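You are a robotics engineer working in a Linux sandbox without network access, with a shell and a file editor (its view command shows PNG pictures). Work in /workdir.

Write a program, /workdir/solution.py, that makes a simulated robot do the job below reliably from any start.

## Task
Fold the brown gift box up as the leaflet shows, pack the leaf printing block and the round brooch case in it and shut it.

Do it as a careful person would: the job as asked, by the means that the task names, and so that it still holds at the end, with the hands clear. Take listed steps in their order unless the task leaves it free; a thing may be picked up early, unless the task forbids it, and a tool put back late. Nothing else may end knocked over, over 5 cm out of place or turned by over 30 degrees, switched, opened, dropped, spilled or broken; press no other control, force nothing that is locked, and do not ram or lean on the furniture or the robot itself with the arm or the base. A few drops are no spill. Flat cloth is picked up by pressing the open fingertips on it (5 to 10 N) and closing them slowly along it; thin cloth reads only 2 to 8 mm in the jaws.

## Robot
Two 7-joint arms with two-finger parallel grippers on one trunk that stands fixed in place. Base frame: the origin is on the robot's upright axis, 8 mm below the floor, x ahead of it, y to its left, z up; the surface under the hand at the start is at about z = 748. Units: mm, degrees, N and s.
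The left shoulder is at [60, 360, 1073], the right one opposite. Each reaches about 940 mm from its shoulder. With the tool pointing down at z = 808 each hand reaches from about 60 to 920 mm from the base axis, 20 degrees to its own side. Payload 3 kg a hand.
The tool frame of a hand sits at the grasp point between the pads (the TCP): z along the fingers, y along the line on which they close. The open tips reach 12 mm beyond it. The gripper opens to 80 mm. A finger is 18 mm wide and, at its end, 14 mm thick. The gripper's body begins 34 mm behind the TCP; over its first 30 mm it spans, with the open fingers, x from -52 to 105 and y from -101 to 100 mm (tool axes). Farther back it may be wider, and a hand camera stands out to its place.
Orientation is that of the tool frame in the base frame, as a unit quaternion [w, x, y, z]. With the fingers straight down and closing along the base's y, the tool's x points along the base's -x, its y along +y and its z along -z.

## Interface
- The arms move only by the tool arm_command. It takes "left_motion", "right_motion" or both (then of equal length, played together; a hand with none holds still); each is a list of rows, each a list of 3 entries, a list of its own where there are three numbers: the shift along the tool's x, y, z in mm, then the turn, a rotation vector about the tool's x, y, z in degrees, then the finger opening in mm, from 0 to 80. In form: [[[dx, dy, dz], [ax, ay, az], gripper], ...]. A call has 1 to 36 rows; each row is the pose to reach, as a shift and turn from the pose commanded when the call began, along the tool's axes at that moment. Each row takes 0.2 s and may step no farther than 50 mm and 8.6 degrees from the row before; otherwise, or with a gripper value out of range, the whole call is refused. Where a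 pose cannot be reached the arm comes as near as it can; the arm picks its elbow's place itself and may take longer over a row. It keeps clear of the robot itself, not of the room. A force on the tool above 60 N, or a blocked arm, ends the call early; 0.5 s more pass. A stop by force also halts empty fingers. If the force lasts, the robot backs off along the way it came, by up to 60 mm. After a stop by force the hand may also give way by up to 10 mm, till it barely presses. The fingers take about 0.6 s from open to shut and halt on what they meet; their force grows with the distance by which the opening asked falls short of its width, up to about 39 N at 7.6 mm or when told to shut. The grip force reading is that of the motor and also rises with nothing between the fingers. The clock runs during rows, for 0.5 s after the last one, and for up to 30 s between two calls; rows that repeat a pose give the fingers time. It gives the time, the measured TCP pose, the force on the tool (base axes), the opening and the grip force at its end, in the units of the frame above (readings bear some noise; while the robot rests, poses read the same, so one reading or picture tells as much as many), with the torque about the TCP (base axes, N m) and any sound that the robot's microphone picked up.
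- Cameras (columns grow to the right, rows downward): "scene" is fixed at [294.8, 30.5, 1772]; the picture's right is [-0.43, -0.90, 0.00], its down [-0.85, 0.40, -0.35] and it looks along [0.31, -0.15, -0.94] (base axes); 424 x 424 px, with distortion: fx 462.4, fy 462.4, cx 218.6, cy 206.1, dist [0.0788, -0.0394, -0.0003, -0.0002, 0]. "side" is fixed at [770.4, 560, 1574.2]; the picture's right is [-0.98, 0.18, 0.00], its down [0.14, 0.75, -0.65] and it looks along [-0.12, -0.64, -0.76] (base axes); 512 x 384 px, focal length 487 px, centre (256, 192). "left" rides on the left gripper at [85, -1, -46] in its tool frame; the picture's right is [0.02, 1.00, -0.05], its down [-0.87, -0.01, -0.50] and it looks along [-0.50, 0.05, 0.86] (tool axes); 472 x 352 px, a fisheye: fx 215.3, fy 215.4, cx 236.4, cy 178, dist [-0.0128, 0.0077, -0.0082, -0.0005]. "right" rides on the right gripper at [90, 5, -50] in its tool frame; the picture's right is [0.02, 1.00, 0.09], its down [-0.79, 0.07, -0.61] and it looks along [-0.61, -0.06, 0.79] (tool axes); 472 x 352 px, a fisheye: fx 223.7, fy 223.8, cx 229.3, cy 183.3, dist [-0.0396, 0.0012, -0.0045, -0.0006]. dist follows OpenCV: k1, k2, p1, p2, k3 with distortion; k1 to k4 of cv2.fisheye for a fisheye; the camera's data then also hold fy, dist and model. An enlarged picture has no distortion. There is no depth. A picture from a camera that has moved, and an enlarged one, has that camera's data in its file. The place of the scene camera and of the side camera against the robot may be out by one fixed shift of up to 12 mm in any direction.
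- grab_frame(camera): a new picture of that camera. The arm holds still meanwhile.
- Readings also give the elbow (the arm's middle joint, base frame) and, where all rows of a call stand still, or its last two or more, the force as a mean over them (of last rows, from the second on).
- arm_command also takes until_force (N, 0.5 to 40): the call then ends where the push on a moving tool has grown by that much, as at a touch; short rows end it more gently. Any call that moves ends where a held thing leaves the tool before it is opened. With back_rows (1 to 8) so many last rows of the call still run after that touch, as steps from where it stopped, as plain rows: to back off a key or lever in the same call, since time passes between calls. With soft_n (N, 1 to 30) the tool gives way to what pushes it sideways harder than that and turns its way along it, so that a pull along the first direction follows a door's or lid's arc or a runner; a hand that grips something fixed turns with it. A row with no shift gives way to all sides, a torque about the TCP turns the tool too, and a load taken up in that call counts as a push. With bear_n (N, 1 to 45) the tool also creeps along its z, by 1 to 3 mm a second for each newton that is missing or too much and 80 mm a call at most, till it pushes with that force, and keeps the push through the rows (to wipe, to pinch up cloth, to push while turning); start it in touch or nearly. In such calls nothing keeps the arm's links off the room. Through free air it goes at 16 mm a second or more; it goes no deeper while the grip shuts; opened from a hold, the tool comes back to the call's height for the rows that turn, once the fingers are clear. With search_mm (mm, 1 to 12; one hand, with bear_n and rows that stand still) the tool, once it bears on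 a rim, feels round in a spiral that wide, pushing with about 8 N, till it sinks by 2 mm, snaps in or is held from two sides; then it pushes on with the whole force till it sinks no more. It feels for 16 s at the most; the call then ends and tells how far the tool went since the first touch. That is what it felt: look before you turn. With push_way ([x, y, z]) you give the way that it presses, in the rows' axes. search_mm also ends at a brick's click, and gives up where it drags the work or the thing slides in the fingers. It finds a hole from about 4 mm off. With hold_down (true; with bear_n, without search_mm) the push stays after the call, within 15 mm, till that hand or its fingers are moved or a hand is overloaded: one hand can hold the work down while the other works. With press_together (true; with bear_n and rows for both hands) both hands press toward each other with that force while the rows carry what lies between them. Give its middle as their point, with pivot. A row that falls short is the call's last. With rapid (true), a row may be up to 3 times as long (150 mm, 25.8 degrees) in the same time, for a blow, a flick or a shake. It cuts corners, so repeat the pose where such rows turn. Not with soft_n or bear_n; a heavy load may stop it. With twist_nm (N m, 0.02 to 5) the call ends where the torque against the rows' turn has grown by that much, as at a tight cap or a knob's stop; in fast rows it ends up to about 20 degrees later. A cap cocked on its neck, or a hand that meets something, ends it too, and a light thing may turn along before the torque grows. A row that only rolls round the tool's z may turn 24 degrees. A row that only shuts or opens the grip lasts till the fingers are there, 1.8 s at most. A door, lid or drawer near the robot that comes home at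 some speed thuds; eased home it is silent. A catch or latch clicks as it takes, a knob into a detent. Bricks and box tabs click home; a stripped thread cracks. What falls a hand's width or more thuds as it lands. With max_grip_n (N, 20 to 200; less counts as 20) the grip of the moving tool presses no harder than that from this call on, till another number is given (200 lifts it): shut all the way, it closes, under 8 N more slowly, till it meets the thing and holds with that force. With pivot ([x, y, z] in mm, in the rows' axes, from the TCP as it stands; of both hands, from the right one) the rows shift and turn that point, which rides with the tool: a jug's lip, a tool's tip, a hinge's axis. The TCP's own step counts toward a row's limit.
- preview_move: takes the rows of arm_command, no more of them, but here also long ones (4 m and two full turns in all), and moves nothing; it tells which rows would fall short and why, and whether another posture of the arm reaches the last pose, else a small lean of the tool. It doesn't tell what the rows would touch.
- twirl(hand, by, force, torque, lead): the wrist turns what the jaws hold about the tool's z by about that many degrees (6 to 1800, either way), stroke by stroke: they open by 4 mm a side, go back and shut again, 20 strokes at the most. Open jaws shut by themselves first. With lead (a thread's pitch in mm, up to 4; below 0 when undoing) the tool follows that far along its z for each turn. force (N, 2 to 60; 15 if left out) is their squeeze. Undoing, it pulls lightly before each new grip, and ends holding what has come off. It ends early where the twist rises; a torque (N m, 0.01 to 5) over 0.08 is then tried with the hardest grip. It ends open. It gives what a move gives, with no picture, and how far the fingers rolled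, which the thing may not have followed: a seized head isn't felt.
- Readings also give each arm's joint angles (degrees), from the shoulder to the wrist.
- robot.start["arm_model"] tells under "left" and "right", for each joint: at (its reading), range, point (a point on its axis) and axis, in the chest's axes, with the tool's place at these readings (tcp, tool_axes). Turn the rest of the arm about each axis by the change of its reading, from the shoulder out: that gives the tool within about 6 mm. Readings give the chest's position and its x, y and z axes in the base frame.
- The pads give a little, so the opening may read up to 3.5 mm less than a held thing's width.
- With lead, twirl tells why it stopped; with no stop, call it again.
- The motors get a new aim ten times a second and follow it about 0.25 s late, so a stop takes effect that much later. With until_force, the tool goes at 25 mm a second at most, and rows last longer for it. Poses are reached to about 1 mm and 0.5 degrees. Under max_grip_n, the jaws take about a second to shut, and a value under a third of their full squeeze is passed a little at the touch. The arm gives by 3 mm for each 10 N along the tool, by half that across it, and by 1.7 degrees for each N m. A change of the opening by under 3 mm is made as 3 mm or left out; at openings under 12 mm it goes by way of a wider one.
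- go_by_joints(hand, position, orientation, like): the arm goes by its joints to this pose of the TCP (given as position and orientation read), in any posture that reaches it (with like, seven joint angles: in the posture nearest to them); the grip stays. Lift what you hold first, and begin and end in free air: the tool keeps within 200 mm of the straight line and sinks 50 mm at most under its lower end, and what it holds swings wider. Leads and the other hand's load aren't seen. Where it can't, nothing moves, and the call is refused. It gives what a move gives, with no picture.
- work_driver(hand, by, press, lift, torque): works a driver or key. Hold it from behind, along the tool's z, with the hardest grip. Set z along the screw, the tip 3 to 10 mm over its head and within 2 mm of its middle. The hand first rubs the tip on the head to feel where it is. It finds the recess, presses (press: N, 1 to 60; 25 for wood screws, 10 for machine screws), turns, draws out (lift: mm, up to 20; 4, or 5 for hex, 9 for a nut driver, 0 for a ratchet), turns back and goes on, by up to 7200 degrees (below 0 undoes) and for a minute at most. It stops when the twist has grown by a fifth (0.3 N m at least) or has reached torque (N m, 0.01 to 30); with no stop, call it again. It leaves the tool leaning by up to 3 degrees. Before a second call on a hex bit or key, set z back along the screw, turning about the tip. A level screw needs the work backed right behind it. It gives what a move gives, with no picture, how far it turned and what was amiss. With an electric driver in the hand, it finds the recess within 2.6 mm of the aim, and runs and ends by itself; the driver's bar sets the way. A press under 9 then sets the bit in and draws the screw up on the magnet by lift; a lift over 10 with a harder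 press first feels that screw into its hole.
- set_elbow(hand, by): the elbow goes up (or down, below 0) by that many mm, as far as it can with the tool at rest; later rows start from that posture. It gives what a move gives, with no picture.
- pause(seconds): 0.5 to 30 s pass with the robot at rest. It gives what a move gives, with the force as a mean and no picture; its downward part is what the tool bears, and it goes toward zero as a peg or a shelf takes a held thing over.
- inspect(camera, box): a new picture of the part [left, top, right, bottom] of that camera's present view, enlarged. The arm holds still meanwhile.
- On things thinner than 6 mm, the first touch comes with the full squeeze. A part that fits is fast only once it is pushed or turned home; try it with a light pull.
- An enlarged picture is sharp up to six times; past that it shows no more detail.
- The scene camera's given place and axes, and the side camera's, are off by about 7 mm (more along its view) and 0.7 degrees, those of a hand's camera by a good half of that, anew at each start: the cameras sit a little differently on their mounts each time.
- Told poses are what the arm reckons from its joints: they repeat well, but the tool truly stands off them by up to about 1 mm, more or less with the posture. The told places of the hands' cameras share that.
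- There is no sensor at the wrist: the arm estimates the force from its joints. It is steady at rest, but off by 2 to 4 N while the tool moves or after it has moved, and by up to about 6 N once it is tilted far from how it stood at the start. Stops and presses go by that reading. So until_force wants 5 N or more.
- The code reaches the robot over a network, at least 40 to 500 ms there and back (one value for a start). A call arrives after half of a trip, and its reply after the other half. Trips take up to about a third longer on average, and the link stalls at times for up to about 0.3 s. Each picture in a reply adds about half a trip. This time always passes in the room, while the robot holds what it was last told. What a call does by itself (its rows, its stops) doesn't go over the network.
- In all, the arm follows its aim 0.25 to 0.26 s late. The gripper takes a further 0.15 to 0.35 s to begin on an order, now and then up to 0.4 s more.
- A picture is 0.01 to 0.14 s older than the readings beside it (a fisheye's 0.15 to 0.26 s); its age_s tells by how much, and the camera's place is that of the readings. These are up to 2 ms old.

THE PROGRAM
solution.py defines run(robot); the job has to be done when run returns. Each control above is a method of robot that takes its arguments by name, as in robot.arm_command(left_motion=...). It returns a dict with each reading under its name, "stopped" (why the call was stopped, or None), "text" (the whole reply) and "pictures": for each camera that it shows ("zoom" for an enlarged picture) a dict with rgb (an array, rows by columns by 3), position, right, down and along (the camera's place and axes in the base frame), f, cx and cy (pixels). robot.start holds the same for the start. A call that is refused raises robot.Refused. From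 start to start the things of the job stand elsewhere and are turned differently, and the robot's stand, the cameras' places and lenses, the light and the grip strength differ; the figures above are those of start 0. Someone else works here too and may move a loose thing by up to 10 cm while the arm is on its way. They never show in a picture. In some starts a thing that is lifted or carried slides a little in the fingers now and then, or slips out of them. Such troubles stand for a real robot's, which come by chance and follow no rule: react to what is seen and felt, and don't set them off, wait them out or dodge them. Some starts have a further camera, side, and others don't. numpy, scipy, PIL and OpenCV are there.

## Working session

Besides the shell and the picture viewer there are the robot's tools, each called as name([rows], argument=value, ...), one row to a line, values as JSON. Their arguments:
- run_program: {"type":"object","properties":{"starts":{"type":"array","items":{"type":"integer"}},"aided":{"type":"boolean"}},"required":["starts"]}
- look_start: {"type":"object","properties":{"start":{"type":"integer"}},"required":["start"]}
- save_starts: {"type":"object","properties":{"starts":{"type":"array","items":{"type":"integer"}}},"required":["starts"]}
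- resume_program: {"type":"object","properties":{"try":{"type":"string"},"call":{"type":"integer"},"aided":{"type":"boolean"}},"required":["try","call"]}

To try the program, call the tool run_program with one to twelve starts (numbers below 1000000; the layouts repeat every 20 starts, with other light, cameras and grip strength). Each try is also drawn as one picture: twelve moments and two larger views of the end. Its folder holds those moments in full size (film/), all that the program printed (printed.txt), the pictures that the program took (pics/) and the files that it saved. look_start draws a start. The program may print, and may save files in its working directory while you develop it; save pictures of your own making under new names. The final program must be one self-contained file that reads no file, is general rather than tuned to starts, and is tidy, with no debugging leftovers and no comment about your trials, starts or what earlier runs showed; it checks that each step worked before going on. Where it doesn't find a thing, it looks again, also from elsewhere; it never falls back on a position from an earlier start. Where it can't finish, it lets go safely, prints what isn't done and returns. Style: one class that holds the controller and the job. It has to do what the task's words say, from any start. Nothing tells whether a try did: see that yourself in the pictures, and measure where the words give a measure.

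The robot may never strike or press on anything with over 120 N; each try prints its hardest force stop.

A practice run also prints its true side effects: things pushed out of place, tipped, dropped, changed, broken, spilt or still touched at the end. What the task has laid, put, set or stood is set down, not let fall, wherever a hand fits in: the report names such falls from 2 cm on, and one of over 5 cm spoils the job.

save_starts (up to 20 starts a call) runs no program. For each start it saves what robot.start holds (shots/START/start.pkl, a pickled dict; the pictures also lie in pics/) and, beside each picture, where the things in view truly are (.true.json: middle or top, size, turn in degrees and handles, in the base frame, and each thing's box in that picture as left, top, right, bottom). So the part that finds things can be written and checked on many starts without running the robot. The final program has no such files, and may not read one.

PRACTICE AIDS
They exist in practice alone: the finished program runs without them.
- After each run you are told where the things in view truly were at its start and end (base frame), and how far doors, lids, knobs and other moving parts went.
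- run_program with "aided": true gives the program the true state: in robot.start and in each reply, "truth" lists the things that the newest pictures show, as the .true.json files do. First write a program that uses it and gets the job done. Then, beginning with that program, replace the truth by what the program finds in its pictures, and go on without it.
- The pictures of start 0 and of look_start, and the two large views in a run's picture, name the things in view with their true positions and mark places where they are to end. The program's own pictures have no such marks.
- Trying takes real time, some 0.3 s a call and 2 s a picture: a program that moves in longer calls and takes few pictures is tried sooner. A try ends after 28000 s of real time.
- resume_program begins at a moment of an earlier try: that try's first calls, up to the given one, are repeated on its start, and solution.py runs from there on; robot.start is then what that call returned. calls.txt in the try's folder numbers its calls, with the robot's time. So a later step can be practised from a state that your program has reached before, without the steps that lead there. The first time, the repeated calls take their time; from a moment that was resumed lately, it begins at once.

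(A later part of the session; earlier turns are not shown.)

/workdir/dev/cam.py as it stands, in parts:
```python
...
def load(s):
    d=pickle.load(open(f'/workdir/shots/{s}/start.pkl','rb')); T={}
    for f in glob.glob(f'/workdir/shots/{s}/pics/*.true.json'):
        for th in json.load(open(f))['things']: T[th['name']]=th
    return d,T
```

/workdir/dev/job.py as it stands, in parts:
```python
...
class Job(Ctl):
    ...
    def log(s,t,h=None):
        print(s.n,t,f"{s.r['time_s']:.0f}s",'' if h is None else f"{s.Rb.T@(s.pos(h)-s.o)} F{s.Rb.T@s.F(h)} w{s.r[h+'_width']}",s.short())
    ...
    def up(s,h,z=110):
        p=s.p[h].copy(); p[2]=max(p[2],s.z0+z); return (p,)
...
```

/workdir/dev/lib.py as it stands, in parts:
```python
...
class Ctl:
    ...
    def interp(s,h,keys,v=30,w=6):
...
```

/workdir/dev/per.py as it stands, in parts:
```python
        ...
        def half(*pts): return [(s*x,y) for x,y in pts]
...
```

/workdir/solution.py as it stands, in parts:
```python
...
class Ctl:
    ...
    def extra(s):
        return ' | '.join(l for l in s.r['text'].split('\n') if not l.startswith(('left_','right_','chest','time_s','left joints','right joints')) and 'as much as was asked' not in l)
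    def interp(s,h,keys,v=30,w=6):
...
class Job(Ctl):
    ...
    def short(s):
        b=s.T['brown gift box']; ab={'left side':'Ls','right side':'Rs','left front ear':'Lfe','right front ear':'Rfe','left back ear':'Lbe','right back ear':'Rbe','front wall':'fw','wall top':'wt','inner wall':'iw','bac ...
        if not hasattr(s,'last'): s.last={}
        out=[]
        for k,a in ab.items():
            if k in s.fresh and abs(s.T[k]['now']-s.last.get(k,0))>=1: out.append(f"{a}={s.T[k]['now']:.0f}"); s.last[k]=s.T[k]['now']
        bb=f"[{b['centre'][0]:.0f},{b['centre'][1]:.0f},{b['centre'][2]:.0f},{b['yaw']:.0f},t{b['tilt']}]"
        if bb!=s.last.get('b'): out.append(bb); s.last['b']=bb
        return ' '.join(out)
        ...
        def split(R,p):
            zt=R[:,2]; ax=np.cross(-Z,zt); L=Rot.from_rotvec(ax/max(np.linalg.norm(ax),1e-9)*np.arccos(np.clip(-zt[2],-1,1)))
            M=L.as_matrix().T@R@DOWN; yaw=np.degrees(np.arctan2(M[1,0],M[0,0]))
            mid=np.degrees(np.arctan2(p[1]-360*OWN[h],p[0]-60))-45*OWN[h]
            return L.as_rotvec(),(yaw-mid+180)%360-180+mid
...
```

View /workdir/v/m.png

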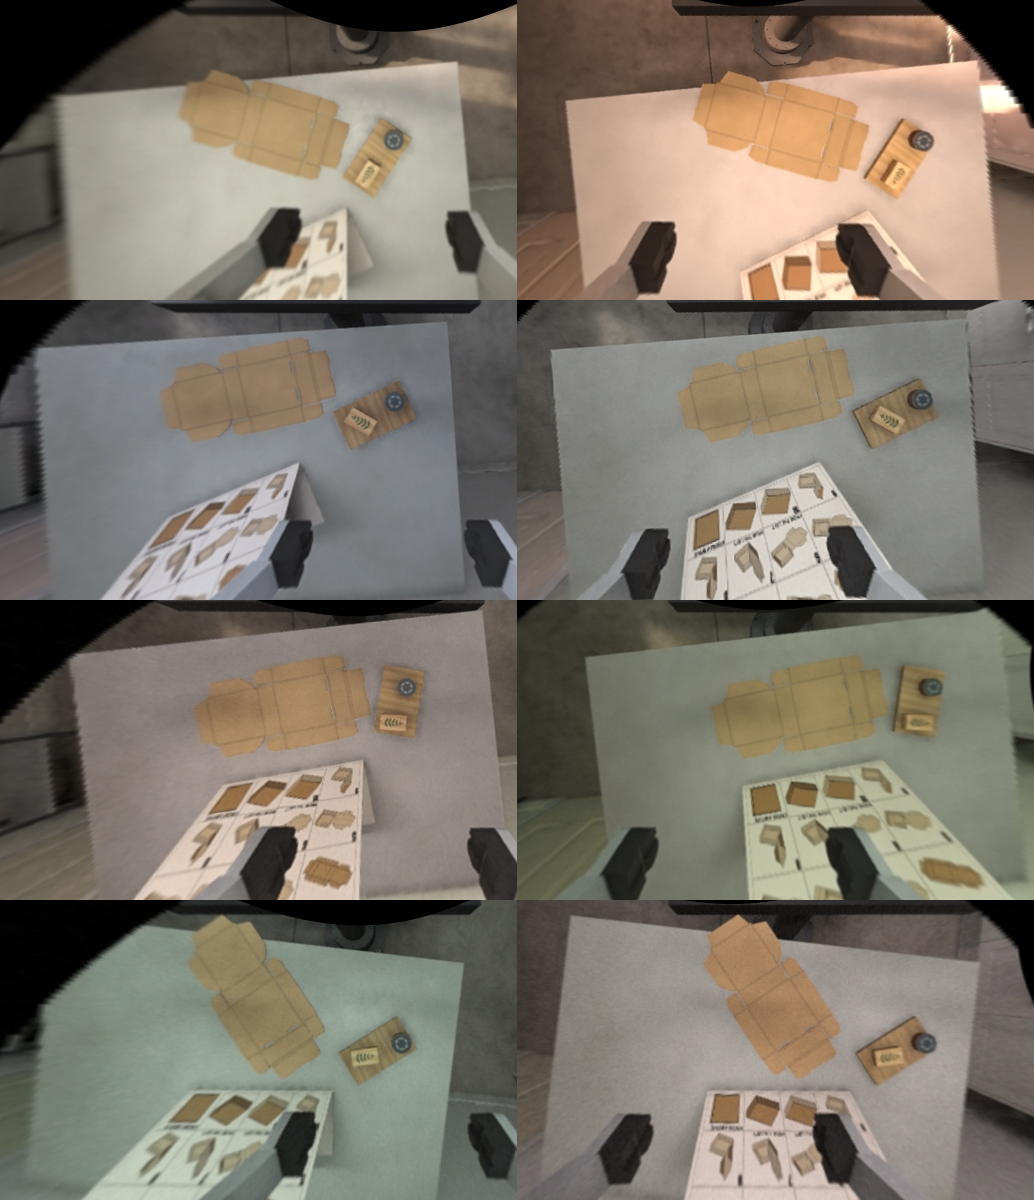

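```bash
cd /workdir && mkdir -p dev/src && cat > dev/src/a_head.py <<'E'
"""Fold a mailer-style gift box from its flat blank, pack two things in it and shut it.

Places are given in the box frame: its origin lies on the table under the middle of the box's floor,
y points to the front wall, z up. Lengths are in mm, angles in degrees.
"""
import itertools
import re

import cv2
import numpy as np
from scipy import ndimage
from scipy.optimize import least_squares
from scipy.spatial.transform import Rotation

X, Y, Z = np.eye(3)
DOWN = np.diag([-1., 1., -1.])
HANDS = {'left': 1, 'right': -1}    # the sign of y on each hand's own side
TIP = 12.3                          # from the TCP to the fingertips
BROWN = .14                         # warmth from which a pixel counts as card or wood


def vec(*parts):
    return np.array(parts, float)


def sin(angle):
    return np.sin(np.radians(angle))


def cos(angle):
    return np.cos(np.radians(angle))


def heading(way):
    return np.degrees(np.arctan2(way[1], way[0]))


def wrap(angle):
    return (angle + 180) % 360 - 180


def unit(v):
    return v / (np.linalg.norm(v, axis=-1, keepdims=True) + 1e-9)


def rot(axis, angle=1.):
    return Rotation.from_rotvec(np.asarray(axis, float) * angle, degrees=True).as_matrix()


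def turn_between(first, second):
    return Rotation.from_matrix(first.T @ second).as_rotvec(degrees=True)


def tool(yaw=0., lean_x=0., lean_y=0.):
    """Fingers down, rolled by yaw, with the wrist leaning toward +x and +y."""
    return rot(Y, lean_x) @ rot(X, -lean_y) @ rot(Z, yaw) @ DOWN


def placed(pose, points):
    """Box-frame points in the base frame, for a box at pose = (x, y, z, yaw)."""
    return np.asarray(points, float) @ rot(Z, pose[3]).T + pose[:3]


def blank_panels():
    """The blank's pattern: for each panel its parent, a point on its crease, the crease's axis and its outline."""
    def whole(*half):
        return list(half) + [(-x, y) for x, y in half[::-1]]

    def mirrored(sx, sy, *points):
        return [(sx * x, sy * y) for x, y in points]

    panels = {
        'floor': (None, (0, 0), X, whole((76.5, -81.5), (76.5, 81.5))),
        'front': ('floor', (0, 81.5), X, whole((78, 81.5), (78, 130.5))),
        'top': ('front', (0, 130.5), X, whole((74, 130.5), (74, 137.5))),
        'inner': ('top', (0, 137.5), X, whole((74, 137.5), (74, 185))),
        'back': ('floor', (0, -81.5), -X, whole((74.5, -81.5), (74.5, -130.5))),
        'lid': ('back', (0, -130.5), -X, whole((72, -130.5), (72, -283.7))),
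        'flap': ('lid', (0, -283.7), -X, whole((66, -283.7), (58, -323.7))),
    }
    for s in (1, -1):
        panels['side', s] = ('floor', (s * 76.5, 0), -s * Y,
                             mirrored(s, 1, (76.5, -78.3), (126, -78.3), (126, 78.3), (76.5, 78.3)))
        panels['wing', s] = ('lid', (s * 72, 0), -s * Y,
                             mirrored(s, -1, (72, 137), (87, 142), (101, 159), (112, 186), (112, 267), (72, 278)))
        for e, end in ((1, 137), (-1, 133.5)):
            panels['ear', s, e] = (('side', s), (0, e * 78.3), e * X,
                                   mirrored(s, e, (78.5, 78.3), (124.5, 78.3), (124.5, end - 21), (115, end), (78.5, end)))
    return panels


PANELS = blank_panels()


def shape(folds):
    """Each panel's corners (at mid thickness) and normal in the box frame, with the creases bent as in folds."""
    frames = {None: (np.eye(3), vec(0, 0, 1.5))}
    panels = {}
    for name, (parent, crease, axis, outline) in PANELS.items():
        turn, shift = frames[parent]
        if folds.get(name):
            bent = turn @ rot(axis, folds[name])
            turn, shift = bent, shift + (turn - bent) @ vec(*crease, 0)
        frames[name] = turn, shift
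        panels[name] = np.array(outline) @ turn[:, :2].T + shift, turn[:, 2]
    return panels


class GiftBoxJob:
    def __init__(self, robot):
        self.robot = robot
        self.reading = robot.start
        self.aim = {hand: (*self.measured(hand), min(80., robot.start[hand + '_width'])) for hand in HANDS}
        self.lens = {hand: self.study_lens(hand) for hand in HANDS}
        self.mount_error = {hand: np.zeros(6) for hand in HANDS}
        self.white = {}
        self.box = vec(0, 0, 740, 0)    # x, y, table height, yaw
        self.folds = {}
        self.clicks = 0

E
cat > dev/src/b_move.py <<'E'
    # ---------------------------------------------------------------- moving

    def measured(self, hand):
        w, x, y, z = self.reading[hand + '_orientation']
        return vec(*self.reading[hand + '_position']), Rotation.from_quat([x, y, z, w]).as_matrix()

    def force(self, hand):
        """The force on a hand in the box's axes."""
        return vec(*self.reading[hand + '_wrist_force']) @ rot(Z, self.box[3])

    def spot(self, hand, part=(0, 0, TIP)):
        """Where a point of the hand is in the box frame."""
        position, turn = self.measured(hand)
        return (position + turn @ part - self.box[:3]) @ rot(Z, self.box[3])

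    def key(self, place, turn, opening, part=(0, 0, TIP)):
        """The hand pose that puts the tool-frame point `part` on a place in the box frame."""
        return placed(self.box, vec(*place) - turn @ part), rot(Z, self.box[3]) @ turn, opening

    def take(self, reply):
        self.reading = reply
        self.clicks += sum(line.count('click') for line in reply['text'].splitlines() if 'heard' in line)

    def wait(self, seconds):
        self.take(self.robot.pause(seconds=seconds))

    def rows(self, hand, keys, step=30., swing=6.):
        """Poses from the present aim through the keys, at most step mm and swing degrees apart."""
        position, turn, _ = self.aim[hand]
        rows = []
        for goal, goal_turn, opening in keys:
            change = turn_between(turn, goal_turn)
            count = int(np.ceil(max(1, np.linalg.norm(goal - position) / step, np.linalg.norm(change) / swing)))
            rows += [(position + (goal - position) * t, turn @ rot(change, t), opening)
                     for t in np.arange(1, count + 1) / count]
            position, turn = goal, goal_turn
        return rows

    def play(self, paths, may_stop=False, **options):
        """Run rows for one hand or both. Returns why they stopped early, if that was allowed."""
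        while any(paths.values()):
            motions = {}
            for hand, rows in paths.items():
                position, turn, _ = self.aim[hand]
                motions[hand + '_motion'] = [
                    [((p - position) @ turn).round(3).tolist(), turn_between(turn, r).round(3).tolist(), float(opening)]
                    for p, r, opening in rows[:36]]
            self.take(self.robot.arm_command(**motions, **options))
            self.aim.update({hand: rows[:36][-1] for hand, rows in paths.items()})
            stopped = self.reading['stopped'] or next(filter(None, map(self.fell_short, paths)), None)
            if not stopped:
                paths = {hand: rows[36:] for hand, rows in paths.items()}
                continue
            wanted = self.aim
            self.aim = {hand: (*self.measured(hand), wanted[hand][2]) for hand in HANDS}
            if may_stop:
                return stopped
            if 'held thing left' not in stopped:
                raise RuntimeError(stopped)
            # Card that slides between the fingers stops both arms: take up their aims again and go on.
            done = int(re.search(r'row (\d+)', stopped).group(1))
            length = len(next(iter(paths.values())))
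            paths = {hand: paths.get(hand, [wanted[hand]] * length) for hand in HANDS}
            paths = {hand: self.rows(hand, [rows[done - 1]], 40, 8) + rows[done:] for hand, rows in paths.items()}
            length = max(map(len, paths.values()))
            paths = {hand: rows[:1] * (length - len(rows)) + rows for hand, rows in paths.items()}
        return None

    def fell_short(self, hand):
        (position, turn), (goal, goal_turn, _) = self.measured(hand), self.aim[hand]
        if np.linalg.norm(goal - position) > 30 or np.linalg.norm(turn_between(turn, goal_turn)) > 6:
            return f'the {hand} arm cannot reach its place'
        return None

    def move(self, hand, keys, step=30., swing=6., **options):
        return self.play({hand: self.rows(hand, keys, step, swing)}, **options)

    def shifted(self, hand, shift):
        """The present aim, moved along the box's axes."""
        position, turn, opening = self.aim[hand]
        return position + rot(Z, self.box[3]) @ shift, turn, opening

    def grip(self, hand, opening, **options):
        self.move(hand, [(*self.aim[hand][:2], opening)] * 3, **options)

    @staticmethod
    def easy_roll(hand, position):
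        """The roll at which the wrist's last joint is in the middle of its range."""
        return heading(position[:2] - (60, 360 * HANDS[hand])) - 45 * HANDS[hand]

    def route(self, hand, key, height=110.):
        """Rows that rise, cross over and come down on a pose, rolling the way that the wrist allows."""
        def raised(pose):
            position, turn, _ = pose
            lean = unit(np.cross(-Z, turn[:, 2])) * np.degrees(np.arccos(min(1, -turn[2, 2])))
            middle = self.easy_roll(hand, position)
            roll = middle + wrap(heading((rot(lean).T @ turn @ DOWN)[:, 0]) - middle)
            return vec(*position[:2], max(position[2], self.box[2] + height), *lean, roll)

        start, goal = raised(self.aim[hand]), raised(key)
        count = int(np.ceil(max(1, np.linalg.norm((goal - start)[:3]) / 44, np.linalg.norm((goal - start)[3:]) / 8)))
        keys = [(start[:3], *self.aim[hand][1:])]
        keys += [(at[:3], rot(at[3:6]) @ tool(at[6]), key[2]) for at in np.linspace(start, goal, count + 1)[1:]]
        return self.rows(hand, keys + [(key[0] + Z * min(8, goal[2] - key[0][2]), *key[1:]), key], 45, 8.5)

    def travel(self, hand, key, height=110., **options):
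        return self.play({hand: self.route(hand, key, height)}, **options)

    def travel_both(self, keys, height=110.):
        paths = {hand: self.route(hand, key, height) for hand, key in keys.items()}
        length = max(map(len, paths.values()))
        self.play({hand: rows + rows[-1:] * (length - len(rows)) for hand, rows in paths.items()})

    def park(self, hand):
        own = HANDS[hand]
        self.travel(hand, self.key((0, own * 330, 150), tool(-90 * own, 0, 15 * own), self.aim[hand][2]))

E
cat > dev/src/c_see.py <<'E'
    # ---------------------------------------------------------------- seeing

    def study_lens(self, hand):
        """Each pixel's ray in the camera's axes, and which pixels look past the hand itself."""
        camera = self.robot.start['pictures'][hand]
        position, turn = self.measured(hand)
        rows, columns = np.indices(camera['rgb'].shape[:2])
        flat = np.dstack([(columns - camera['cx']) / camera['f'], (rows - camera['cy']) / camera['fy']])
        angles = np.linspace(0, 1.3, 400)
        angle = np.interp(np.linalg.norm(flat, axis=2), self.distorted(camera, angles), angles)[..., None]
        rays = np.dstack([unit(flat) * np.sin(angle), np.cos(angle)])
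        way = rays @ np.array([camera['right'], camera['down'], camera['along']]) @ turn
        mount = (camera['position'] - position) @ turn
        clear = (way[..., 0] * (TIP - mount[2]) > way[..., 2] * (15 - mount[0])) & (np.linalg.norm(flat, axis=2) < 1)
        return {'rays': rays.astype('f4'), 'clear': ndimage.binary_erosion(clear, iterations=3), 'mount': mount}

    @staticmethod
    def distorted(camera, angle):
        return angle * np.polyval([*camera['dist'][::-1], 1], np.minimum(angle, 1.3) ** 2)

    def lookout(self, hand, place, roll=0., lean=15.):
        """The hand pose that holds its camera at a place in the box frame."""
        return self.key(place, rot(Z, roll) @ tool(0, lean), 80, self.lens[hand]['mount'])

    def photograph(self, hand):
        self.wait(.5)
        return self.develop(hand, self.robot.grab_frame(camera=hand)['pictures'][hand])

    def develop(self, hand, picture):
        """Add to a picture how much warmer than the grey table each pixel is."""
        rgb = cv2.GaussianBlur(picture['rgb'].astype('f4'), (0, 0), .7) + 1
        clear = self.lens[hand]['clear']
        if hand not in self.white:
            lit = rgb[clear & (rgb[..., 2] > np.percentile(rgb[..., 2][clear], 60))]
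            self.white[hand] = np.median(lit / lit[:, 1:2], axis=0)
        rgb /= self.white[hand]
        warmth = (rgb[..., 0] - rgb[..., 2]) / (rgb[..., 0] + rgb[..., 2] + 10)
        return dict(picture, hand=hand, colour=np.where(clear[..., None], rgb, np.nan), warmth=np.where(clear, warmth, np.nan))

    def camera_pose(self, view, error=None):
        error = self.mount_error[view['hand']] if error is None else error
        axes = np.array([view['right'], view['down'], view['along']]).T
        return view['position'] + axes @ error[:3], axes @ rot(error[3:])

    def sample(self, view, layer, points):
        """What a layer of the picture shows at a grid of base-frame points; NaN where it cannot see them."""
        eye, axes = self.camera_pose(view)
        way = (points - eye) @ axes
        angle = np.arctan2(np.hypot(way[..., 0], way[..., 1]), way[..., 2])
        pixels = unit(way[..., :2]) * self.distorted(view, angle)[..., None] * (view['f'], view['fy']) + (view['cx'], view['cy'])
        return cv2.remap(view[layer], pixels.astype('f4'), None, cv2.INTER_LINEAR, borderValue=(np.nan,) * 3)

    def table_grid(self, cell, height=0.):
        x, y = np.meshgrid(np.arange(100, 1100, cell), np.arange(-900, 600, cell), indexing='ij')
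        return np.dstack([x, y, np.full(x.shape, self.box[2] + height)])

    def silhouette(self, eye):
        """The panels as a camera at eye (box frame) sees them against the table: (corners, their shadows)."""
        for corners, normal in shape(self.folds).values():
            corners = np.vstack([corners, corners + 1.5 * normal * np.sign((eye - corners[0]) @ normal)])
            shadows = (eye + (corners - eye) * eye[2] / np.maximum(eye[2] - corners[:, 2:], 20))[:, :2]
            hull = cv2.convexHull(shadows.astype('f4'), returnPoints=False)[:, 0]
            yield corners[hull], shadows[hull]

    def search_box(self, view):
        """Find the box anywhere in a picture by sliding and turning its silhouette over the table."""
        grid = self.table_grid(6)
        brown = np.nan_to_num(np.clip((self.sample(view, 'warmth', grid) - BROWN) * 15, -1, 1))
        brown = np.pad(brown, 60)
        pattern = np.zeros((121, 121), 'f4')
        for _, shadows in self.silhouette(vec(0, -70, view['position'][2] - self.box[2])):
            cv2.fillConvexPoly(pattern, np.round(shadows[:, ::-1] / 6 + 60).astype('i4'), 1)
        pattern = 3 * pattern - 2 * cv2.dilate(pattern, np.ones((7, 7)))
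        best = -np.inf
        for yaw in range(-180, 180, 3):
            turned = cv2.warpAffine(pattern, cv2.getRotationMatrix2D((60, 60), yaw, 1), (121, 121))
            _, score, _, (column, row) = cv2.minMaxLoc(cv2.matchTemplate(brown, turned, cv2.TM_CCORR))
            if score > best:
                best, self.box = score, vec(*grid[row, column], yaw)

    def match_edges(self, view, reach):
        """Pair points of the expected silhouette with card-to-table edges within reach of them."""
        eye, axes = self.camera_pose(view)
        local_eye = (eye - self.box[:3]) @ rot(Z, self.box[3])
        covered = np.zeros((1400, 1400), 'u1')
        names, points, ways, shadows_at, normals = [], [], [], [], []
        for index, (corners, shadows) in enumerate(self.silhouette(local_eye)):
            cv2.fillConvexPoly(covered, np.round((shadows[:, ::-1] + 700) * 16).astype('i4'), 1, shift=4)
            for k in range(len(corners)):
                run = shadows[k] - shadows[k - 1]
                length = np.linalg.norm(run)
                for t in np.linspace(3, length - 3, int(length / 4)) / length if length > 9 else ():
                    names.append(index)
                    points.append(corners[k - 1] + t * (corners[k] - corners[k - 1]))
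                    ways.append(corners[k] - corners[k - 1])
                    shadows_at.append(shadows[k - 1] + t * run)
                    normals.append(vec(run[1], -run[0]) / length)
        names, points, ways, shadows_at, normals = map(np.array, (names, points, ways, shadows_at, normals))
        outer = np.ones(len(names), bool)
        for distance in (2, 4, 7):
            outer &= covered[tuple(np.clip(np.round(shadows_at + distance * normals + 700), 0, 1399).astype(int).T)] == 0
        names, points, ways, shadows_at, normals = (a[outer] for a in (names, points, ways, shadows_at, normals))
        offsets = np.arange(-reach - 4, reach + 4.1, .5)
        lines = shadows_at[:, None] + offsets[:, None] * normals[:, None]
        lines = placed(self.box, np.dstack([lines, np.zeros(lines.shape[:2])]))
        profile = self.sample(view, 'warmth', lines)
        seen = ~np.isnan(profile).any(axis=1)
        profile = np.nan_to_num(profile)
        fall = -ndimage.gaussian_filter1d(profile, 2, axis=1, order=1, mode='nearest')
        each, peak = np.arange(len(fall)), fall[:, 8:-8].argmax(axis=1) + 8
        before, at, after = (fall[each, peak + k] for k in (-1, 0, 1))
        inside, outside = profile[each, peak - 8], profile[each, peak + 8]
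        found = seen & (at >= np.maximum(before, after)) & (inside - outside > .08) & (inside > BROWN) & (outside < BROWN)
        nudge = .5 * (after - before) / np.maximum(2 * at - before - after, 1e-9)
        edges = lines[each, peak] + nudge[:, None] * (lines[each, peak + 1] - lines[each, peak])
        return {'view': view, 'panel': names[found], 'point': points[found], 'way': ways[found],
                'ray': unit(edges[found] - eye) @ axes, 'expected': names[seen]}

    def fit(self, views, creases=(), reaches=(10, 4), calibrate=False, height_known=True):
        """Refine the box's pose, the named creases and, if asked, the cameras' mounts.

        Returns for each panel in sight the share of its silhouette that the pictures bear out.
        """
        hands = sorted({view['hand'] for view in views}) if calibrate else []
        prior = np.r_[self.box, [self.folds.get(name, 0) for name in creases], np.zeros(6 * len(hands))]
        spread = np.r_[20, 20, .05 if height_known else 20, 10, [20] * len(creases), ([3] * 3 + [.3] * 3) * len(hands)]

        def unpack(guess):
            errors = dict(zip(hands, guess[4 + len(creases):].reshape(-1, 6)))
            return guess[:4], {**self.folds, **dict(zip(creases, guess[4:]))}, {**self.mount_error, **errors}

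        def frames(folds):
            return np.array([np.c_[[c[1] - c[0], c[2] - c[0], normal, c[0]], (0, 0, 0, 1)] for c, normal in shape(folds).values()])

        def misses(guess):
            box, folds, errors = unpack(guess)
            bend = unbend @ frames(folds)
            result = []
            for match in matches:
                eye, axes = self.camera_pose(match['view'], errors[match['view']['hand']])
                own = bend[match['panel']]
                ends = [placed(box, np.einsum('ni,nij->nj', p, own[:, :3, :3]) + own[:, 3, :3]) - eye
                        for p in (match['point'], match['point'] + match['way'])]
                result.append(match['view']['f'] * (unit(np.cross(*ends)) @ axes * match['ray']).sum(axis=1))
            return np.concatenate(result)

        def softened(guess):
            miss = misses(guess)
            return np.r_[miss / np.hypot(1, miss * 6 / reach) ** .75, (guess - prior) / spread]

        guess = np.concatenate([prior[:4 + len(creases)], *(self.mount_error[hand] for hand in hands)])
        for reach in reaches:
            matches = [self.match_edges(view, reach) for view in views]
            unbend = np.linalg.inv(frames(self.folds))
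            guess = least_squares(softened, guess, x_scale=spread, max_nfev=25, ftol=1e-5).x
            self.box, self.folds, self.mount_error = unpack(guess)
        agreeing = np.concatenate([match['panel'] for match in matches])[np.abs(misses(guess)) < 1.3]
        expected = np.concatenate([match['expected'] for match in matches])
        shares = {name: np.sum(agreeing == index) / np.sum(expected == index)
                  for index, name in enumerate(PANELS) if np.sum(expected == index) > 5}
        return {**shares, 'all': len(agreeing) / max(len(expected), 60)}

E
cat > dev/off.py <<'E'
import pickle,glob,time,numpy as np,cv2
np.set_printoptions(precision=2,suppress=True,linewidth=200)
exec(''.join(open(f).read() for f in sorted(glob.glob('/workdir/dev/src/*.py'))))
class FakeRobot:
    def __init__(s,start): s.start=start
def truebox(T):
    b=T['brown gift box']; P=[b['centre'][:2]];Q=[(0,0)]
    for k,q in (('front wall',(0,81.5)),('back wall',(0,-81.5)),('left side',(76.5,0)),('right side',(-76.5,0))):
        if k in T: P.append(T[k]['pivot'][:2]);Q.append(q)
    if all(abs(T[k]['now'])<3 for k in ('lid','back wall') if k in T):
        for k,q in (('lid',(0,-130.5)),('lid flap',(0,-283.7))):
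            if k in T: P.append(T[k]['pivot'][:2]);Q.append(q)
    if len(P)<3: return vec(*b['centre'][:2],b['foot_top_z'][0],wrap(b['yaw']-180))
    P=np.array(P)@(1,1j);Q=np.array(Q)@(1,1j); r=((P-P.mean())*(Q-Q.mean()).conj()).sum(); r/=abs(r); o=P.mean()-r*Q.mean()
    return vec(o.real,o.imag,b['foot_top_z'][0],np.degrees(np.angle(r)))
E
cat > dev/t1.py <<'E'
exec(open('/workdir/dev/off.py').read())
for s in (20,21,22,25):
    D=pickle.load(open(f'runs/031_start{s}/data.pkl','rb')); j=GiftBoxJob(FakeRobot(D['start']))
    for tag,cam,p,rd,T in D['views']:
        if cam=='scene' or tag=='goods': continue
        t=time.time(); v=j.develop(cam,p); j.box[2]=740; j.search_box(v); b0=j.box.copy(); q=j.fit([v],reaches=(16,8,4),height_known=False); tb=truebox(T)
        print(s,tag,cam,b0-tb,j.box-tb,round(q['all'],2),round(time.time()-t,2),j.white[cam],np.nanpercentile(v['warmth'],[20,50,95]))
E
python3 dev/t1.py
```

```text
20 over left [-2.   -3.29 -8.   -2.46] [  0.33  -4.8  -15.05  -0.82] 0.67 0.2 [1.02 1.   0.93] [-0.    0.05  0.2 ]
20 over right [ 4.    2.71 -8.    0.54] [ 1.84  2.64 -1.05 -0.04] 0.83 0.2 [1.19 1.   0.88] [-0.    0.08  0.21]
20 blank right [-2.49 -0.94 -8.    4.61] [ 2.09 -1.08  1.4   3.15] 0.8 0.19 [1.19 1.   0.88] [0.   0.2  0.22]
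21 over left [-4.94 -2.46  2.   -0.61] [-3.13 -4.51 -3.71 -0.06] 0.82 0.18 [0.97 1.   1.04] [-0.    0.01  0.22]
21 over right [-4.94 -2.46  2.   -0.61] [-5.19 -3.86  2.62  0.42] 0.94 0.19 [0.99 1.   0.97] [-0.    0.01  0.2 ]
21 blank right [-4.62 -4.41  2.   -5.28] [-2.67 -6.89  3.07 -4.61] 0.91 0.2 [0.99 1.   0.97] [-0.    0.18  0.2 ]
22 over left [-3.72 -0.19  0.    0.33] [-5.68  0.84 -0.23 -0.49] 0.88 0.19 [1.08 1.   0.96] [-0.    0.01  0.21]
22 over right [-3.72 -0.19  0.    0.33] [-3.49 -2.05  0.85 -0.1 ] 0.94 0.19 [0.97 1.   0.88] [-0.    0.02  0.21]
22 blank right [-3.49 -6.47  0.   -3.67] [-2.37 -4.37  1.99 -2.8 ] 0.91 0.2 [0.97 1.   0.88] [0.   0.2  0.21]
25 over left [ 1.71 -2.03 -1.   -0.58] [ 0.34 -2.59 -4.23 -0.08] 0.84 0.19 [0.9  1.   0.92] [-0.    0.02  0.21]
25 over right [ 1.71 -8.03 -1.   -0.58] [-0.1  -5.44 -2.6   0.23] 0.81 0.21 [1.04 1.   0.96] [-0.    0.01  0.24]
25 blank right [-4.   -2.85 -1.    1.13] [-0.94 -6.04 -1.4   0.02] 0.89 0.2 [1.04 1.   0.96] [0.   0.08 0.24]
```

```bash
cd /workdir && sed -i 's/^BROWN = .14 /BROWN = .10 /' dev/src/a_head.py && sed -i 's/inside - outside > .08/inside - outside > .06/; s/- BROWN) \* 15/- BROWN) * 20/' dev/src/c_see.py && cat > dev/src/d_plan.py <<'E'
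    # ---------------------------------------------------------------- making room

    def map_table(self, views):
        """Find the table's near edge, and how far each place is from the other things that stand on it."""
        cell = 3
        grid = self.table_grid(cell)
        blank = np.zeros(grid.shape[:2], 'u1')
        for corners, _ in shape(self.folds).values():
            cv2.fillConvexPoly(blank, np.round((placed(self.box, corners) - grid[0, 0])[:, 1::-1] / cell).astype('i4'), 1)
        apart = ndimage.distance_transform_edt(blank == 0) * cell > 14
        rise, brown, marked = (np.zeros(blank.shape) for _ in range(3))
        for view in views:
            light = np.log(self.sample(view, 'colour', grid)[..., 1])
            table = np.nanmedian(light[apart & (ndimage.distance_transform_edt(blank == 0) * cell < 60)])
            beyond, before = np.roll(light, -3, axis=0), np.roll(light, 3, axis=0)
            step = np.roll(light, -1, axis=0) - np.roll(light, 1, axis=0)
            rise += np.where((beyond > table - .4) & (beyond > before + .1), np.clip(step, 0, .4), 0) * apart
            brown += ndimage.binary_opening((self.sample(view, 'warmth', grid) > BROWN * 1.3) & apart, iterations=2)
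            marked += np.hypot(*np.gradient(light)) > .03
        best = -1
        for angle in np.arange(-20, 20, .5):
            depth = (grid @ vec(cos(angle), sin(angle), 0)).ravel()
            votes = np.convolve(np.bincount((depth // cell + 200).astype(int), rise.ravel()), (1, 2, 1), 'same')
            if votes.max() > best:
                best, self.edge = votes.max(), (vec(cos(angle), sin(angle), 0), (votes.argmax() - 199.5) * cell)
        on_table = apart & (self.inset(grid) > 20) & (np.abs(grid[..., 1] + 100) < 550)
        things = (brown > 0) & on_table
        things |= (marked > 0) & on_table & (ndimage.distance_transform_edt(~things) * cell < 60)
        things = ndimage.binary_opening(ndimage.binary_closing(things, iterations=8))
        room = (ndimage.distance_transform_edt(~things) - ndimage.distance_transform_edt(things)) * cell
        self.room = lambda points: ndimage.map_coordinates(
            room, np.moveaxis((points - grid[0, 0])[..., :2] / cell, -1, 0), order=1, mode='nearest')

    def inset(self, points):
        """How far points lie behind the table's near edge."""
        return points @ self.edge[0] - self.edge[1]

    def choose_spot(self, zone, support, reached):
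        """The box pose at which the hands' zone is free, the support is on the table and the left hand can reach."""
        def both_sides(points):
            return np.array([(s * x, y, 0) for x, y in points for s in (1, -1)], float)

        zone = both_sides(np.concatenate([np.linspace(a, b, 8) for a, b in zip(zone, zone[1:])]))
        places = self.table_grid(6)[20:130, 70:170].reshape(-1, 1, 3)
        best = np.inf, None
        for yaw in range(-24, 25, 2):
            def at(points):
                return places + placed(vec(0, 0, 0, yaw), points)

            room = self.room(at(zone)).min(axis=1)
            inset = self.inset(at(both_sides(support))).min(axis=1)
            stretch = np.linalg.norm(at([(*reached, 0)])[:, 0, :2] - (60, 360), axis=1)
            cost = (np.logaddexp(0, -room / 8) * 40 + np.logaddexp(0, -inset / 8) * 20 + np.logaddexp(0, (stretch - 770) / 20) * 60
                    + (yaw / 4) ** 2 + np.linalg.norm(places[:, 0, :2] - (480, 0), axis=1) / 10)
            if cost.min() < best[0]:
                best = cost.min(), vec(*places[cost.argmin(), 0], yaw)
        return best[1]

    def plan_slide(self, goal, handle):
        """Poses on the way to the goal. Fingertips turn the blank only while it slides, so the way may be roundabout."""
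        outline = np.concatenate([np.linspace(c, np.roll(c, 1, axis=0), 4).reshape(-1, 3) for c, _ in shape(self.folds).values()])
        start, end = placed(self.box, handle), placed(goal, handle)
        swing = wrap(goal[3] - self.box[3])
        best = np.inf, None
        for aside in itertools.product(range(-120, 121, 20), range(-160, 161, 20), [0]):
            stops = np.array([start, (start + end) / 2 + aside, end])
            gone = np.r_[0, np.linalg.norm(np.diff(stops, axis=0), axis=1).cumsum()]
            poses = []
            for t in np.linspace(0, 1, 17)[1:]:
                yaw = self.box[3] + t * swing
                poses.append(vec(*[np.interp(t * gone[2], gone, line) for line in stops.T] - rot(Z, yaw) @ handle, yaw))
            room = self.room(np.array([placed(pose, outline) for pose in poses])).min(axis=1)
            inset = self.inset(np.array([placed(pose, handle) for pose in poses]))
            cost = (gone[2] + 3 * max(0, 2.5 * abs(swing) - gone[2])
                    + 3 * np.maximum(0, 20 - room).sum() + np.maximum(0, 100 - inset).sum())
            if cost < best[0]:
                best = cost, poses
        return best[1]

E
cat > dev/t2.py <<'E'
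exec(open('/workdir/dev/off.py').read())
TRAY=dict(zone=[(0,290),(40,290),(120,230),(185,190),(185,-190),(130,-300),(0,-335)],support=[(138,-45)],reached=(0,65))
LID=dict(zone=[(0,130),(120,120),(140,0),(185,-215),(185,-290),(110,-400),(110,-520)],support=[(125,-255)],reached=(0,-145))
def draw(j,vs,extra=()):
    G=j.table_grid(3); im=np.nanmean([j.sample(v,'colour',G) for v in vs],axis=0); im=np.nan_to_num(im)[:,:,::-1].clip(0,255).astype('u1').copy()
    im[np.abs(j.room(G))<3.5]=(0,0,255); im[np.abs(j.inset(G))<2]=(0,255,0)
    for pose,col,z in extra:
        for c,_ in shape({}).values(): cv2.polylines(im,[np.round((placed(pose,c)-G[0,0])[:,1::-1]/3).astype('i4')],True,col)
        if z: cv2.polylines(im,[np.round((placed(pose,[(s*x,y,0) for x,y in z['zone']])-G[0,0])[:,1::-1]/3).astype('i4') for s in (1,-1)],False,col)
    return im[20:300]
if __name__=='__main__':
  ims=[]
  for s in (20,21,22,25):
    D=pickle.load(open(f'runs/031_start{s}/data.pkl','rb')); j=GiftBoxJob(FakeRobot(D['start']))
    vs=[j.develop(v[1],v[2]) for v in D['views'][:2]]; t=time.time()
    j.search_box(vs[1]); j.fit(vs,reaches=(16,8,4),height_known=False,calibrate=True); j.map_table(vs); t1=time.time()
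    a=j.choose_spot(**TRAY); b=j.choose_spot(**LID); t2=time.time(); P=j.plan_slide(a,vec(0,-106,0))
    print(s,j.box-truebox(D['views'][0][4]),a,b,t1-t,t2-t1,time.time()-t2)
    ims.append(draw(j,vs,[(a,(255,0,0),TRAY),(b,(0,128,0),LID)]))
  cv2.imwrite('v/m.png',np.vstack([np.hstack(ims[:2]),np.hstack(ims[2:])]))
E
python3 dev/t2.py 2>&1 | grep -v Warn
```

```text
  G=j.table_grid(3); im=np.nanmean([j.sample(v,'colour',G) for v in vs],axis=0); im=np.nan_to_num(im)[:,:,::-1].clip(0,255).astype('u1').copy()
20 [ 4.49 -3.21 -6.44 -0.4 ] [580.    42.   741.56  -2.  ] [502.   -42.   741.56   8.  ] 0.605217456817627 2.5093607902526855 0.15082120895385742
21 [-4.22 -1.92 -1.16  0.2 ] [454.    54.   736.84  -4.  ] [ 418.   -108.    736.84    0.  ] 0.5726883411407471 2.4185872077941895 0.14275693893432617
22 [-2.58  1.06  0.08 -0.25] [418.   114.   740.08   2.  ] [460.    -6.   740.08   0.  ] 0.5517396926879883 2.448969602584839 0.1392817497253418
25 [ 1.37 -3.82 -1.96  0.  ] [556.    72.   739.04   0.  ] [430.   -42.   739.04   0.  ] 0.5850114822387695 2.3007726669311523 0.14050579071044922
```

View /workdir/v/m.png

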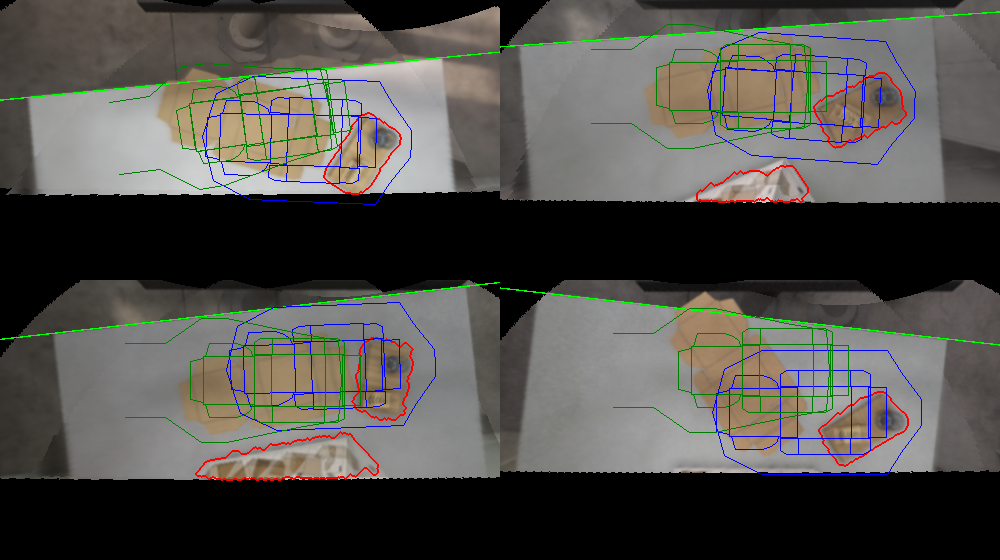

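```bash
cd /workdir && python3 - <<'E'
import re
p='dev/src/d_plan.py'; s=open(p).read()
s=s.replace("""        zone = both_sides(np.concatenate([np.linspace(a, b, 8) for a, b in zip(zone, zone[1:])]))
""","""        zone = both_sides(np.concatenate([np.linspace(a, b, int(np.hypot(*np.subtract(a, b)) / 30) + 1, endpoint=False)
                                          for a, b in zip(zone, zone[1:] + zone[:1])]))
""")
s=s.replace("rise, brown, marked = (np.zeros(blank.shape) for _ in range(3))","rise, brown, marked, seen = (np.zeros(blank.shape) for _ in range(4))")
s=s.replace("""> .03
""","""> .03
            seen += ~np.isnan(light)
""")
s=s.replace("things = ndimage.binary_opening(ndimage.binary_closing(things, iterations=8))","things = ndimage.binary_opening(ndimage.binary_closing(things, iterations=8)) | (on_table & (seen == 0))")
s=s.replace("for yaw in range(-24, 25, 2):","for yaw in range(-21, 22, 3):")
s+='''    def survey(self):
        """Look over the table with both hands, find the blank and map what stands around it."""
        views = []
        for x in (400, 640):
            self.travel_both({'left': self.lookout('left', (x, 200, 480), lean=10),
                              'right': self.lookout('right', (x, -260, 480), lean=10)}, 340)
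            views += [self.photograph(hand) for hand in HANDS]
        for view in views[1:]:
            self.search_box(view)
            if self.fit(views, reaches=(16, 8, 4), calibrate=True, height_known=False)['all'] > .5:
                self.map_table(views)
                return True
        self.box = vec(0, 0, 740, 0)
        return False

    def locate(self, hand, creases=(), y=-60):
        """Look at the box from above and update its pose; search for it if it is not where it was."""
        for height in (300, 400, 460):
            self.travel(hand, self.lookout(hand, (0, y, height)))
            view = self.photograph(hand)
            folds = self.folds
            agreement = self.fit([view], creases, (16, 8, 4))
            if agreement['all'] > .55:
                return agreement
            self.folds = folds
            self.search_box(view)
        raise RuntimeError('the box is not to be seen as expected')

    def slide_blank(self, hand='right'):
        """Slide the flat blank, with two fingertips on its back wall, to where there is room to fold it."""
        handle = vec(0, -106, 0)
        goal = self.choose_spot([(0, 290), (40, 290), (120, 230), (185, 190), (185, -190), (130, -300), (0, -335)],
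                                [(138, -45)], (0, 65))

        def at(height):
            return self.key(handle + height * Z, tool(90), 80)

        for _ in range(5):
            self.travel(hand, at(30), 150)
            if not self.move(hand, [at(-25)], 4, may_stop=True, until_force=6):
                raise RuntimeError('the table is not where it seemed')
            self.box[2] += self.spot(hand)[2] - 3
            self.move(hand, [at(-5)], 3)
            self.box[2] = goal[2] = self.box[2] + self.spot(hand)[2] - 3
            keys = []
            for self.box in self.plan_slide(goal, handle):
                keys.append(at(-5))
            self.move(hand, keys + [at(4)], 8, 3)
            self.locate(hand)
            if np.linalg.norm((self.box - goal)[:2]) < 10 and abs(wrap(self.box[3] - goal[3])) < 3:
                return
        raise RuntimeError('the blank does not slide to a free place')

    def calibrate_cameras(self):
        """See the blank with each hand rolled three ways: that tells how the cameras really sit on the hands."""
        views = []
        for hand, own in (('right', -1), ('left', 1)):
            for y, height, roll in ((-20 + 40 * own, 300, 0), (-70 + 110 * own, 210, -90), (-20 + 40 * own, 300, -180)):
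                self.travel(hand, self.lookout(hand, (0, y, height), roll * own))
                views.append(self.photograph(hand))
            if hand == 'right':
                self.park(hand)
        if self.fit(views, reaches=(10, 4, 4), calibrate=True)['all'] < .6:
            raise RuntimeError('the views of the blank do not agree')

'''
open(p,'w').write(s)
E
cat > dev/dbg.py <<'E'

import pickle, traceback, glob
np.set_printoptions(precision=1, suppress=True, linewidth=200)
AB={'left side':'Ls','right side':'Rs','left front ear':'Lfe','right front ear':'Rfe','left back ear':'Lbe','right back ear':'Rbe','front wall':'fw','wall top':'wt','inner wall':'iw','back wall':'bw','lid':'lid','left lid wing':'Lw','right lid wing':'Rw','lid flap':'fl'}
def truebox(T):
    if 'brown gift box' not in T: return np.full(4,np.nan)
    b=T['brown gift box']; P=[b['centre'][:2]];Q=[(0,0)]
    for k,q in (('front wall',(0,81.5)),('back wall',(0,-81.5)),('left side',(76.5,0)),('right side',(-76.5,0))):
        if k in T: P.append(T[k]['pivot'][:2]);Q.append(q)
    if all(abs(T[k]['now'])<3 for k in ('lid','back wall') if k in T):
        for k,q in (('lid',(0,-130.5)),('lid flap',(0,-283.7))):
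            if k in T: P.append(T[k]['pivot'][:2]);Q.append(q)
    if len(P)<3: return vec(*b['centre'][:2],b['foot_top_z'][0],wrap(b['yaw']-180))
    P=np.array(P)@(1,1j);Q=np.array(Q)@(1,1j); r=((P-P.mean())*(Q-Q.mean()).conj()).sum(); r/=abs(r); o=P.mean()-r*Q.mean()
    return vec(o.real,o.imag,b['foot_top_z'][0],np.degrees(np.angle(r)))
class Spy:
    def __init__(s,robot): s.r=robot; s.start=robot.start; s.n=0; s.T={}; s.note(robot.start); s.job=None; s.states={}
    def note(s,r):
        if r.get('truth'): s.T={t['name'].replace('brown gift box ',''):t for t in r['truth']}
        return r
    def __getattr__(s,k):
        def f(**kw):
            if s.job: s.states[s.n]=s.job.state()
            s.n+=1; return s.note(getattr(s.r,k)(**kw))
        return f
class Dbg(GiftBoxJob):
    SKIP=('robot','reading','lens','D','last','logf','clearance')
    def __init__(s,robot,resume=None):
        s.logf=open('log.txt','w'); s.last={}
        spy=Spy(robot)
        if resume:
            D=pickle.load(open(glob.glob(f'/workdir/runs/{resume[0]}/data.pkl')[0],'rb')); spy.start=D['start']
        super().__init__(spy); s.D={'start':spy.start,'views':[]}
        if resume:
            s.__dict__.update(pickle.loads(D['states'][resume[1]])); s.clearance=D['clearance']; spy.n=resume[1]; spy.states=D['states']; s.wait(.5)
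        spy.job=s
    def state(s): return pickle.dumps({k:v for k,v in s.__dict__.items() if k not in s.SKIP})
    def short(s):
        out=[]; T=s.robot.T
        for k,a in AB.items():
            if k in T and abs(T[k]['now']-s.last.get(k,0))>=1: out.append(f"{a}={T[k]['now']:.0f}"); s.last[k]=T[k]['now']
        if 'brown gift box' in T:
            e=s.box-truebox(T)
            if np.abs(e-s.last.get('e',99)).max()>1: out.append(f'err{e}'); s.last['e']=e
            if T['brown gift box']['tilt']!=s.last.get('t',0): s.last['t']=T['brown gift box']['tilt']; out.append(f"tilt{s.last['t']}")
        return ' '.join(out)
    def log(s,*a): print(s.robot.n,f"{s.reading['time_s']:.0f}s",*a,s.short(),file=s.logf,flush=True)
    def where(s):
        return '/'.join(f.name for f in traceback.extract_stack() if hasattr(GiftBoxJob,f.name) and f.name not in ('take','play','move','run','fit','__init__'))
    def take(s,r):
        super().take(r); w=s.where()
        if 'photograph' in w: return
        ex=' | '.join(l for l in r['text'].split('\n') if not l.startswith(('left_','right_','chest','time_s','left joints','right joints')) and 'as much as was asked' not in l)
        h=s.last.get('h',[])
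        s.log(w,*[f"{k[0]}{s.spot(k)} F{s.force(k).round()} w{r[k+'_width']}" for k in h],ex[:150])
    def play(s,paths,*a,**k):
        s.last['h']=list(paths); return super().play(paths,*a,**k)
    def develop(s,h,p):
        s.D['views'].append(dict(n=s.robot.n,tag=s.where(),hand=h,pic=p,T=s.robot.T,state=s.state())); return super().develop(h,p)
    def fit(s,views,creases=(),*a,**k):
        q=super().fit(views,creases,*a,**k)
        s.log('  FIT',s.where(),s.box,'err',s.box-truebox(s.robot.T),f"all={q['all']:.2f}",{c:round(s.folds[c]) for c in creases},{c:round(float(v),1) for c,v in q.items() if v<.5}); return q
    def dump(s):
        s.robot.states[s.robot.n]=s.state(); s.D['states']=s.robot.states; s.D['clearance']=getattr(s,'clearance',None); pickle.dump(s.D,open('data.pkl','wb'))
def run(robot):
    j=Dbg(robot,RESUME)
    try: main(j)
    except Exception as e:
        print('EXC',j.robot.n,repr(e)[:200]); j.log(traceback.format_exc())
    finally: j.dump()
RESUME=None
E
python3 - <<'E'
p='/workdir/dev/src/d_plan.py'; s=open(p).read()
s=s.replace("""        room = (ndimage.distance_transform_edt(~things) - ndimage.distance_transform_edt(things)) * cell
        self.room = lambda points: ndimage.map_coordinates(
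            room, np.moveaxis((points - grid[0, 0])[..., :2] / cell, -1, 0), order=1, mode='nearest')
""","""        distance = ndimage.distance_transform_edt(~things) - ndimage.distance_transform_edt(things)
        self.clearance = distance * cell, grid[0, 0], cell

    def room(self, points):
        \"\"\"How far points are from the nearest thing on the table.\"\"\"
        distance, corner, cell = self.clearance
        return ndimage.map_coordinates(distance, np.moveaxis((points - corner)[..., :2] / cell, -1, 0), order=1, mode='nearest')
""")
open(p,'w').write(s)
E
cat > dev/mk2.sh <<'E'
#!/bin/sh
cd /workdir; cat dev/src/*.py dev/dbg.py dev/$1.py > solution.py; python3 -m py_compile solution.py
E
chmod +x dev/mk2.sh
cat > dev/m1.py <<'E'
def main(j):
    j.survey(); j.slide_blank(); j.calibrate_cameras()
    print(j.box,j.box-truebox(j.robot.T))
    j.travel('left',j.lookout('left',(0,-40,330),0)); j.wait(.5)
    j.D['zoom']=[j.robot.inspect(camera='left',box=b)['pictures']['zoom'] for b in ([60,20,260,220],[200,20,400,220])]
E
dev/mk2.sh m1; python3 dev/t2.py 2>&1 | grep -v Warn | tail -4
```

```text
20 [ 4.49 -3.21 -6.44 -0.4 ] [ 544.   -180.    741.56    0.  ] [496.   -42.   741.56   9.  ] 0.5763990879058838 1.605544090270996 0.14013981819152832
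21 [-4.22 -1.92 -1.16  0.2 ] [ 424.   -264.    736.84    3.  ] [ 418.   -108.    736.84    0.  ] 0.5392358303070068 1.5724003314971924 0.1405782699584961
22 [-2.58  1.06  0.08 -0.25] [ 424.   -156.    740.08    3.  ] [460.    -6.   740.08   0.  ] 0.5528171062469482 1.630788803100586 0.14741086959838867
25 [ 1.37 -3.82 -1.96  0.  ] [ 436.   -174.    739.04    0.  ] [430.   -42.   739.04   0.  ] 0.6086575984954834 1.667633056640625 0.15463685989379883
```

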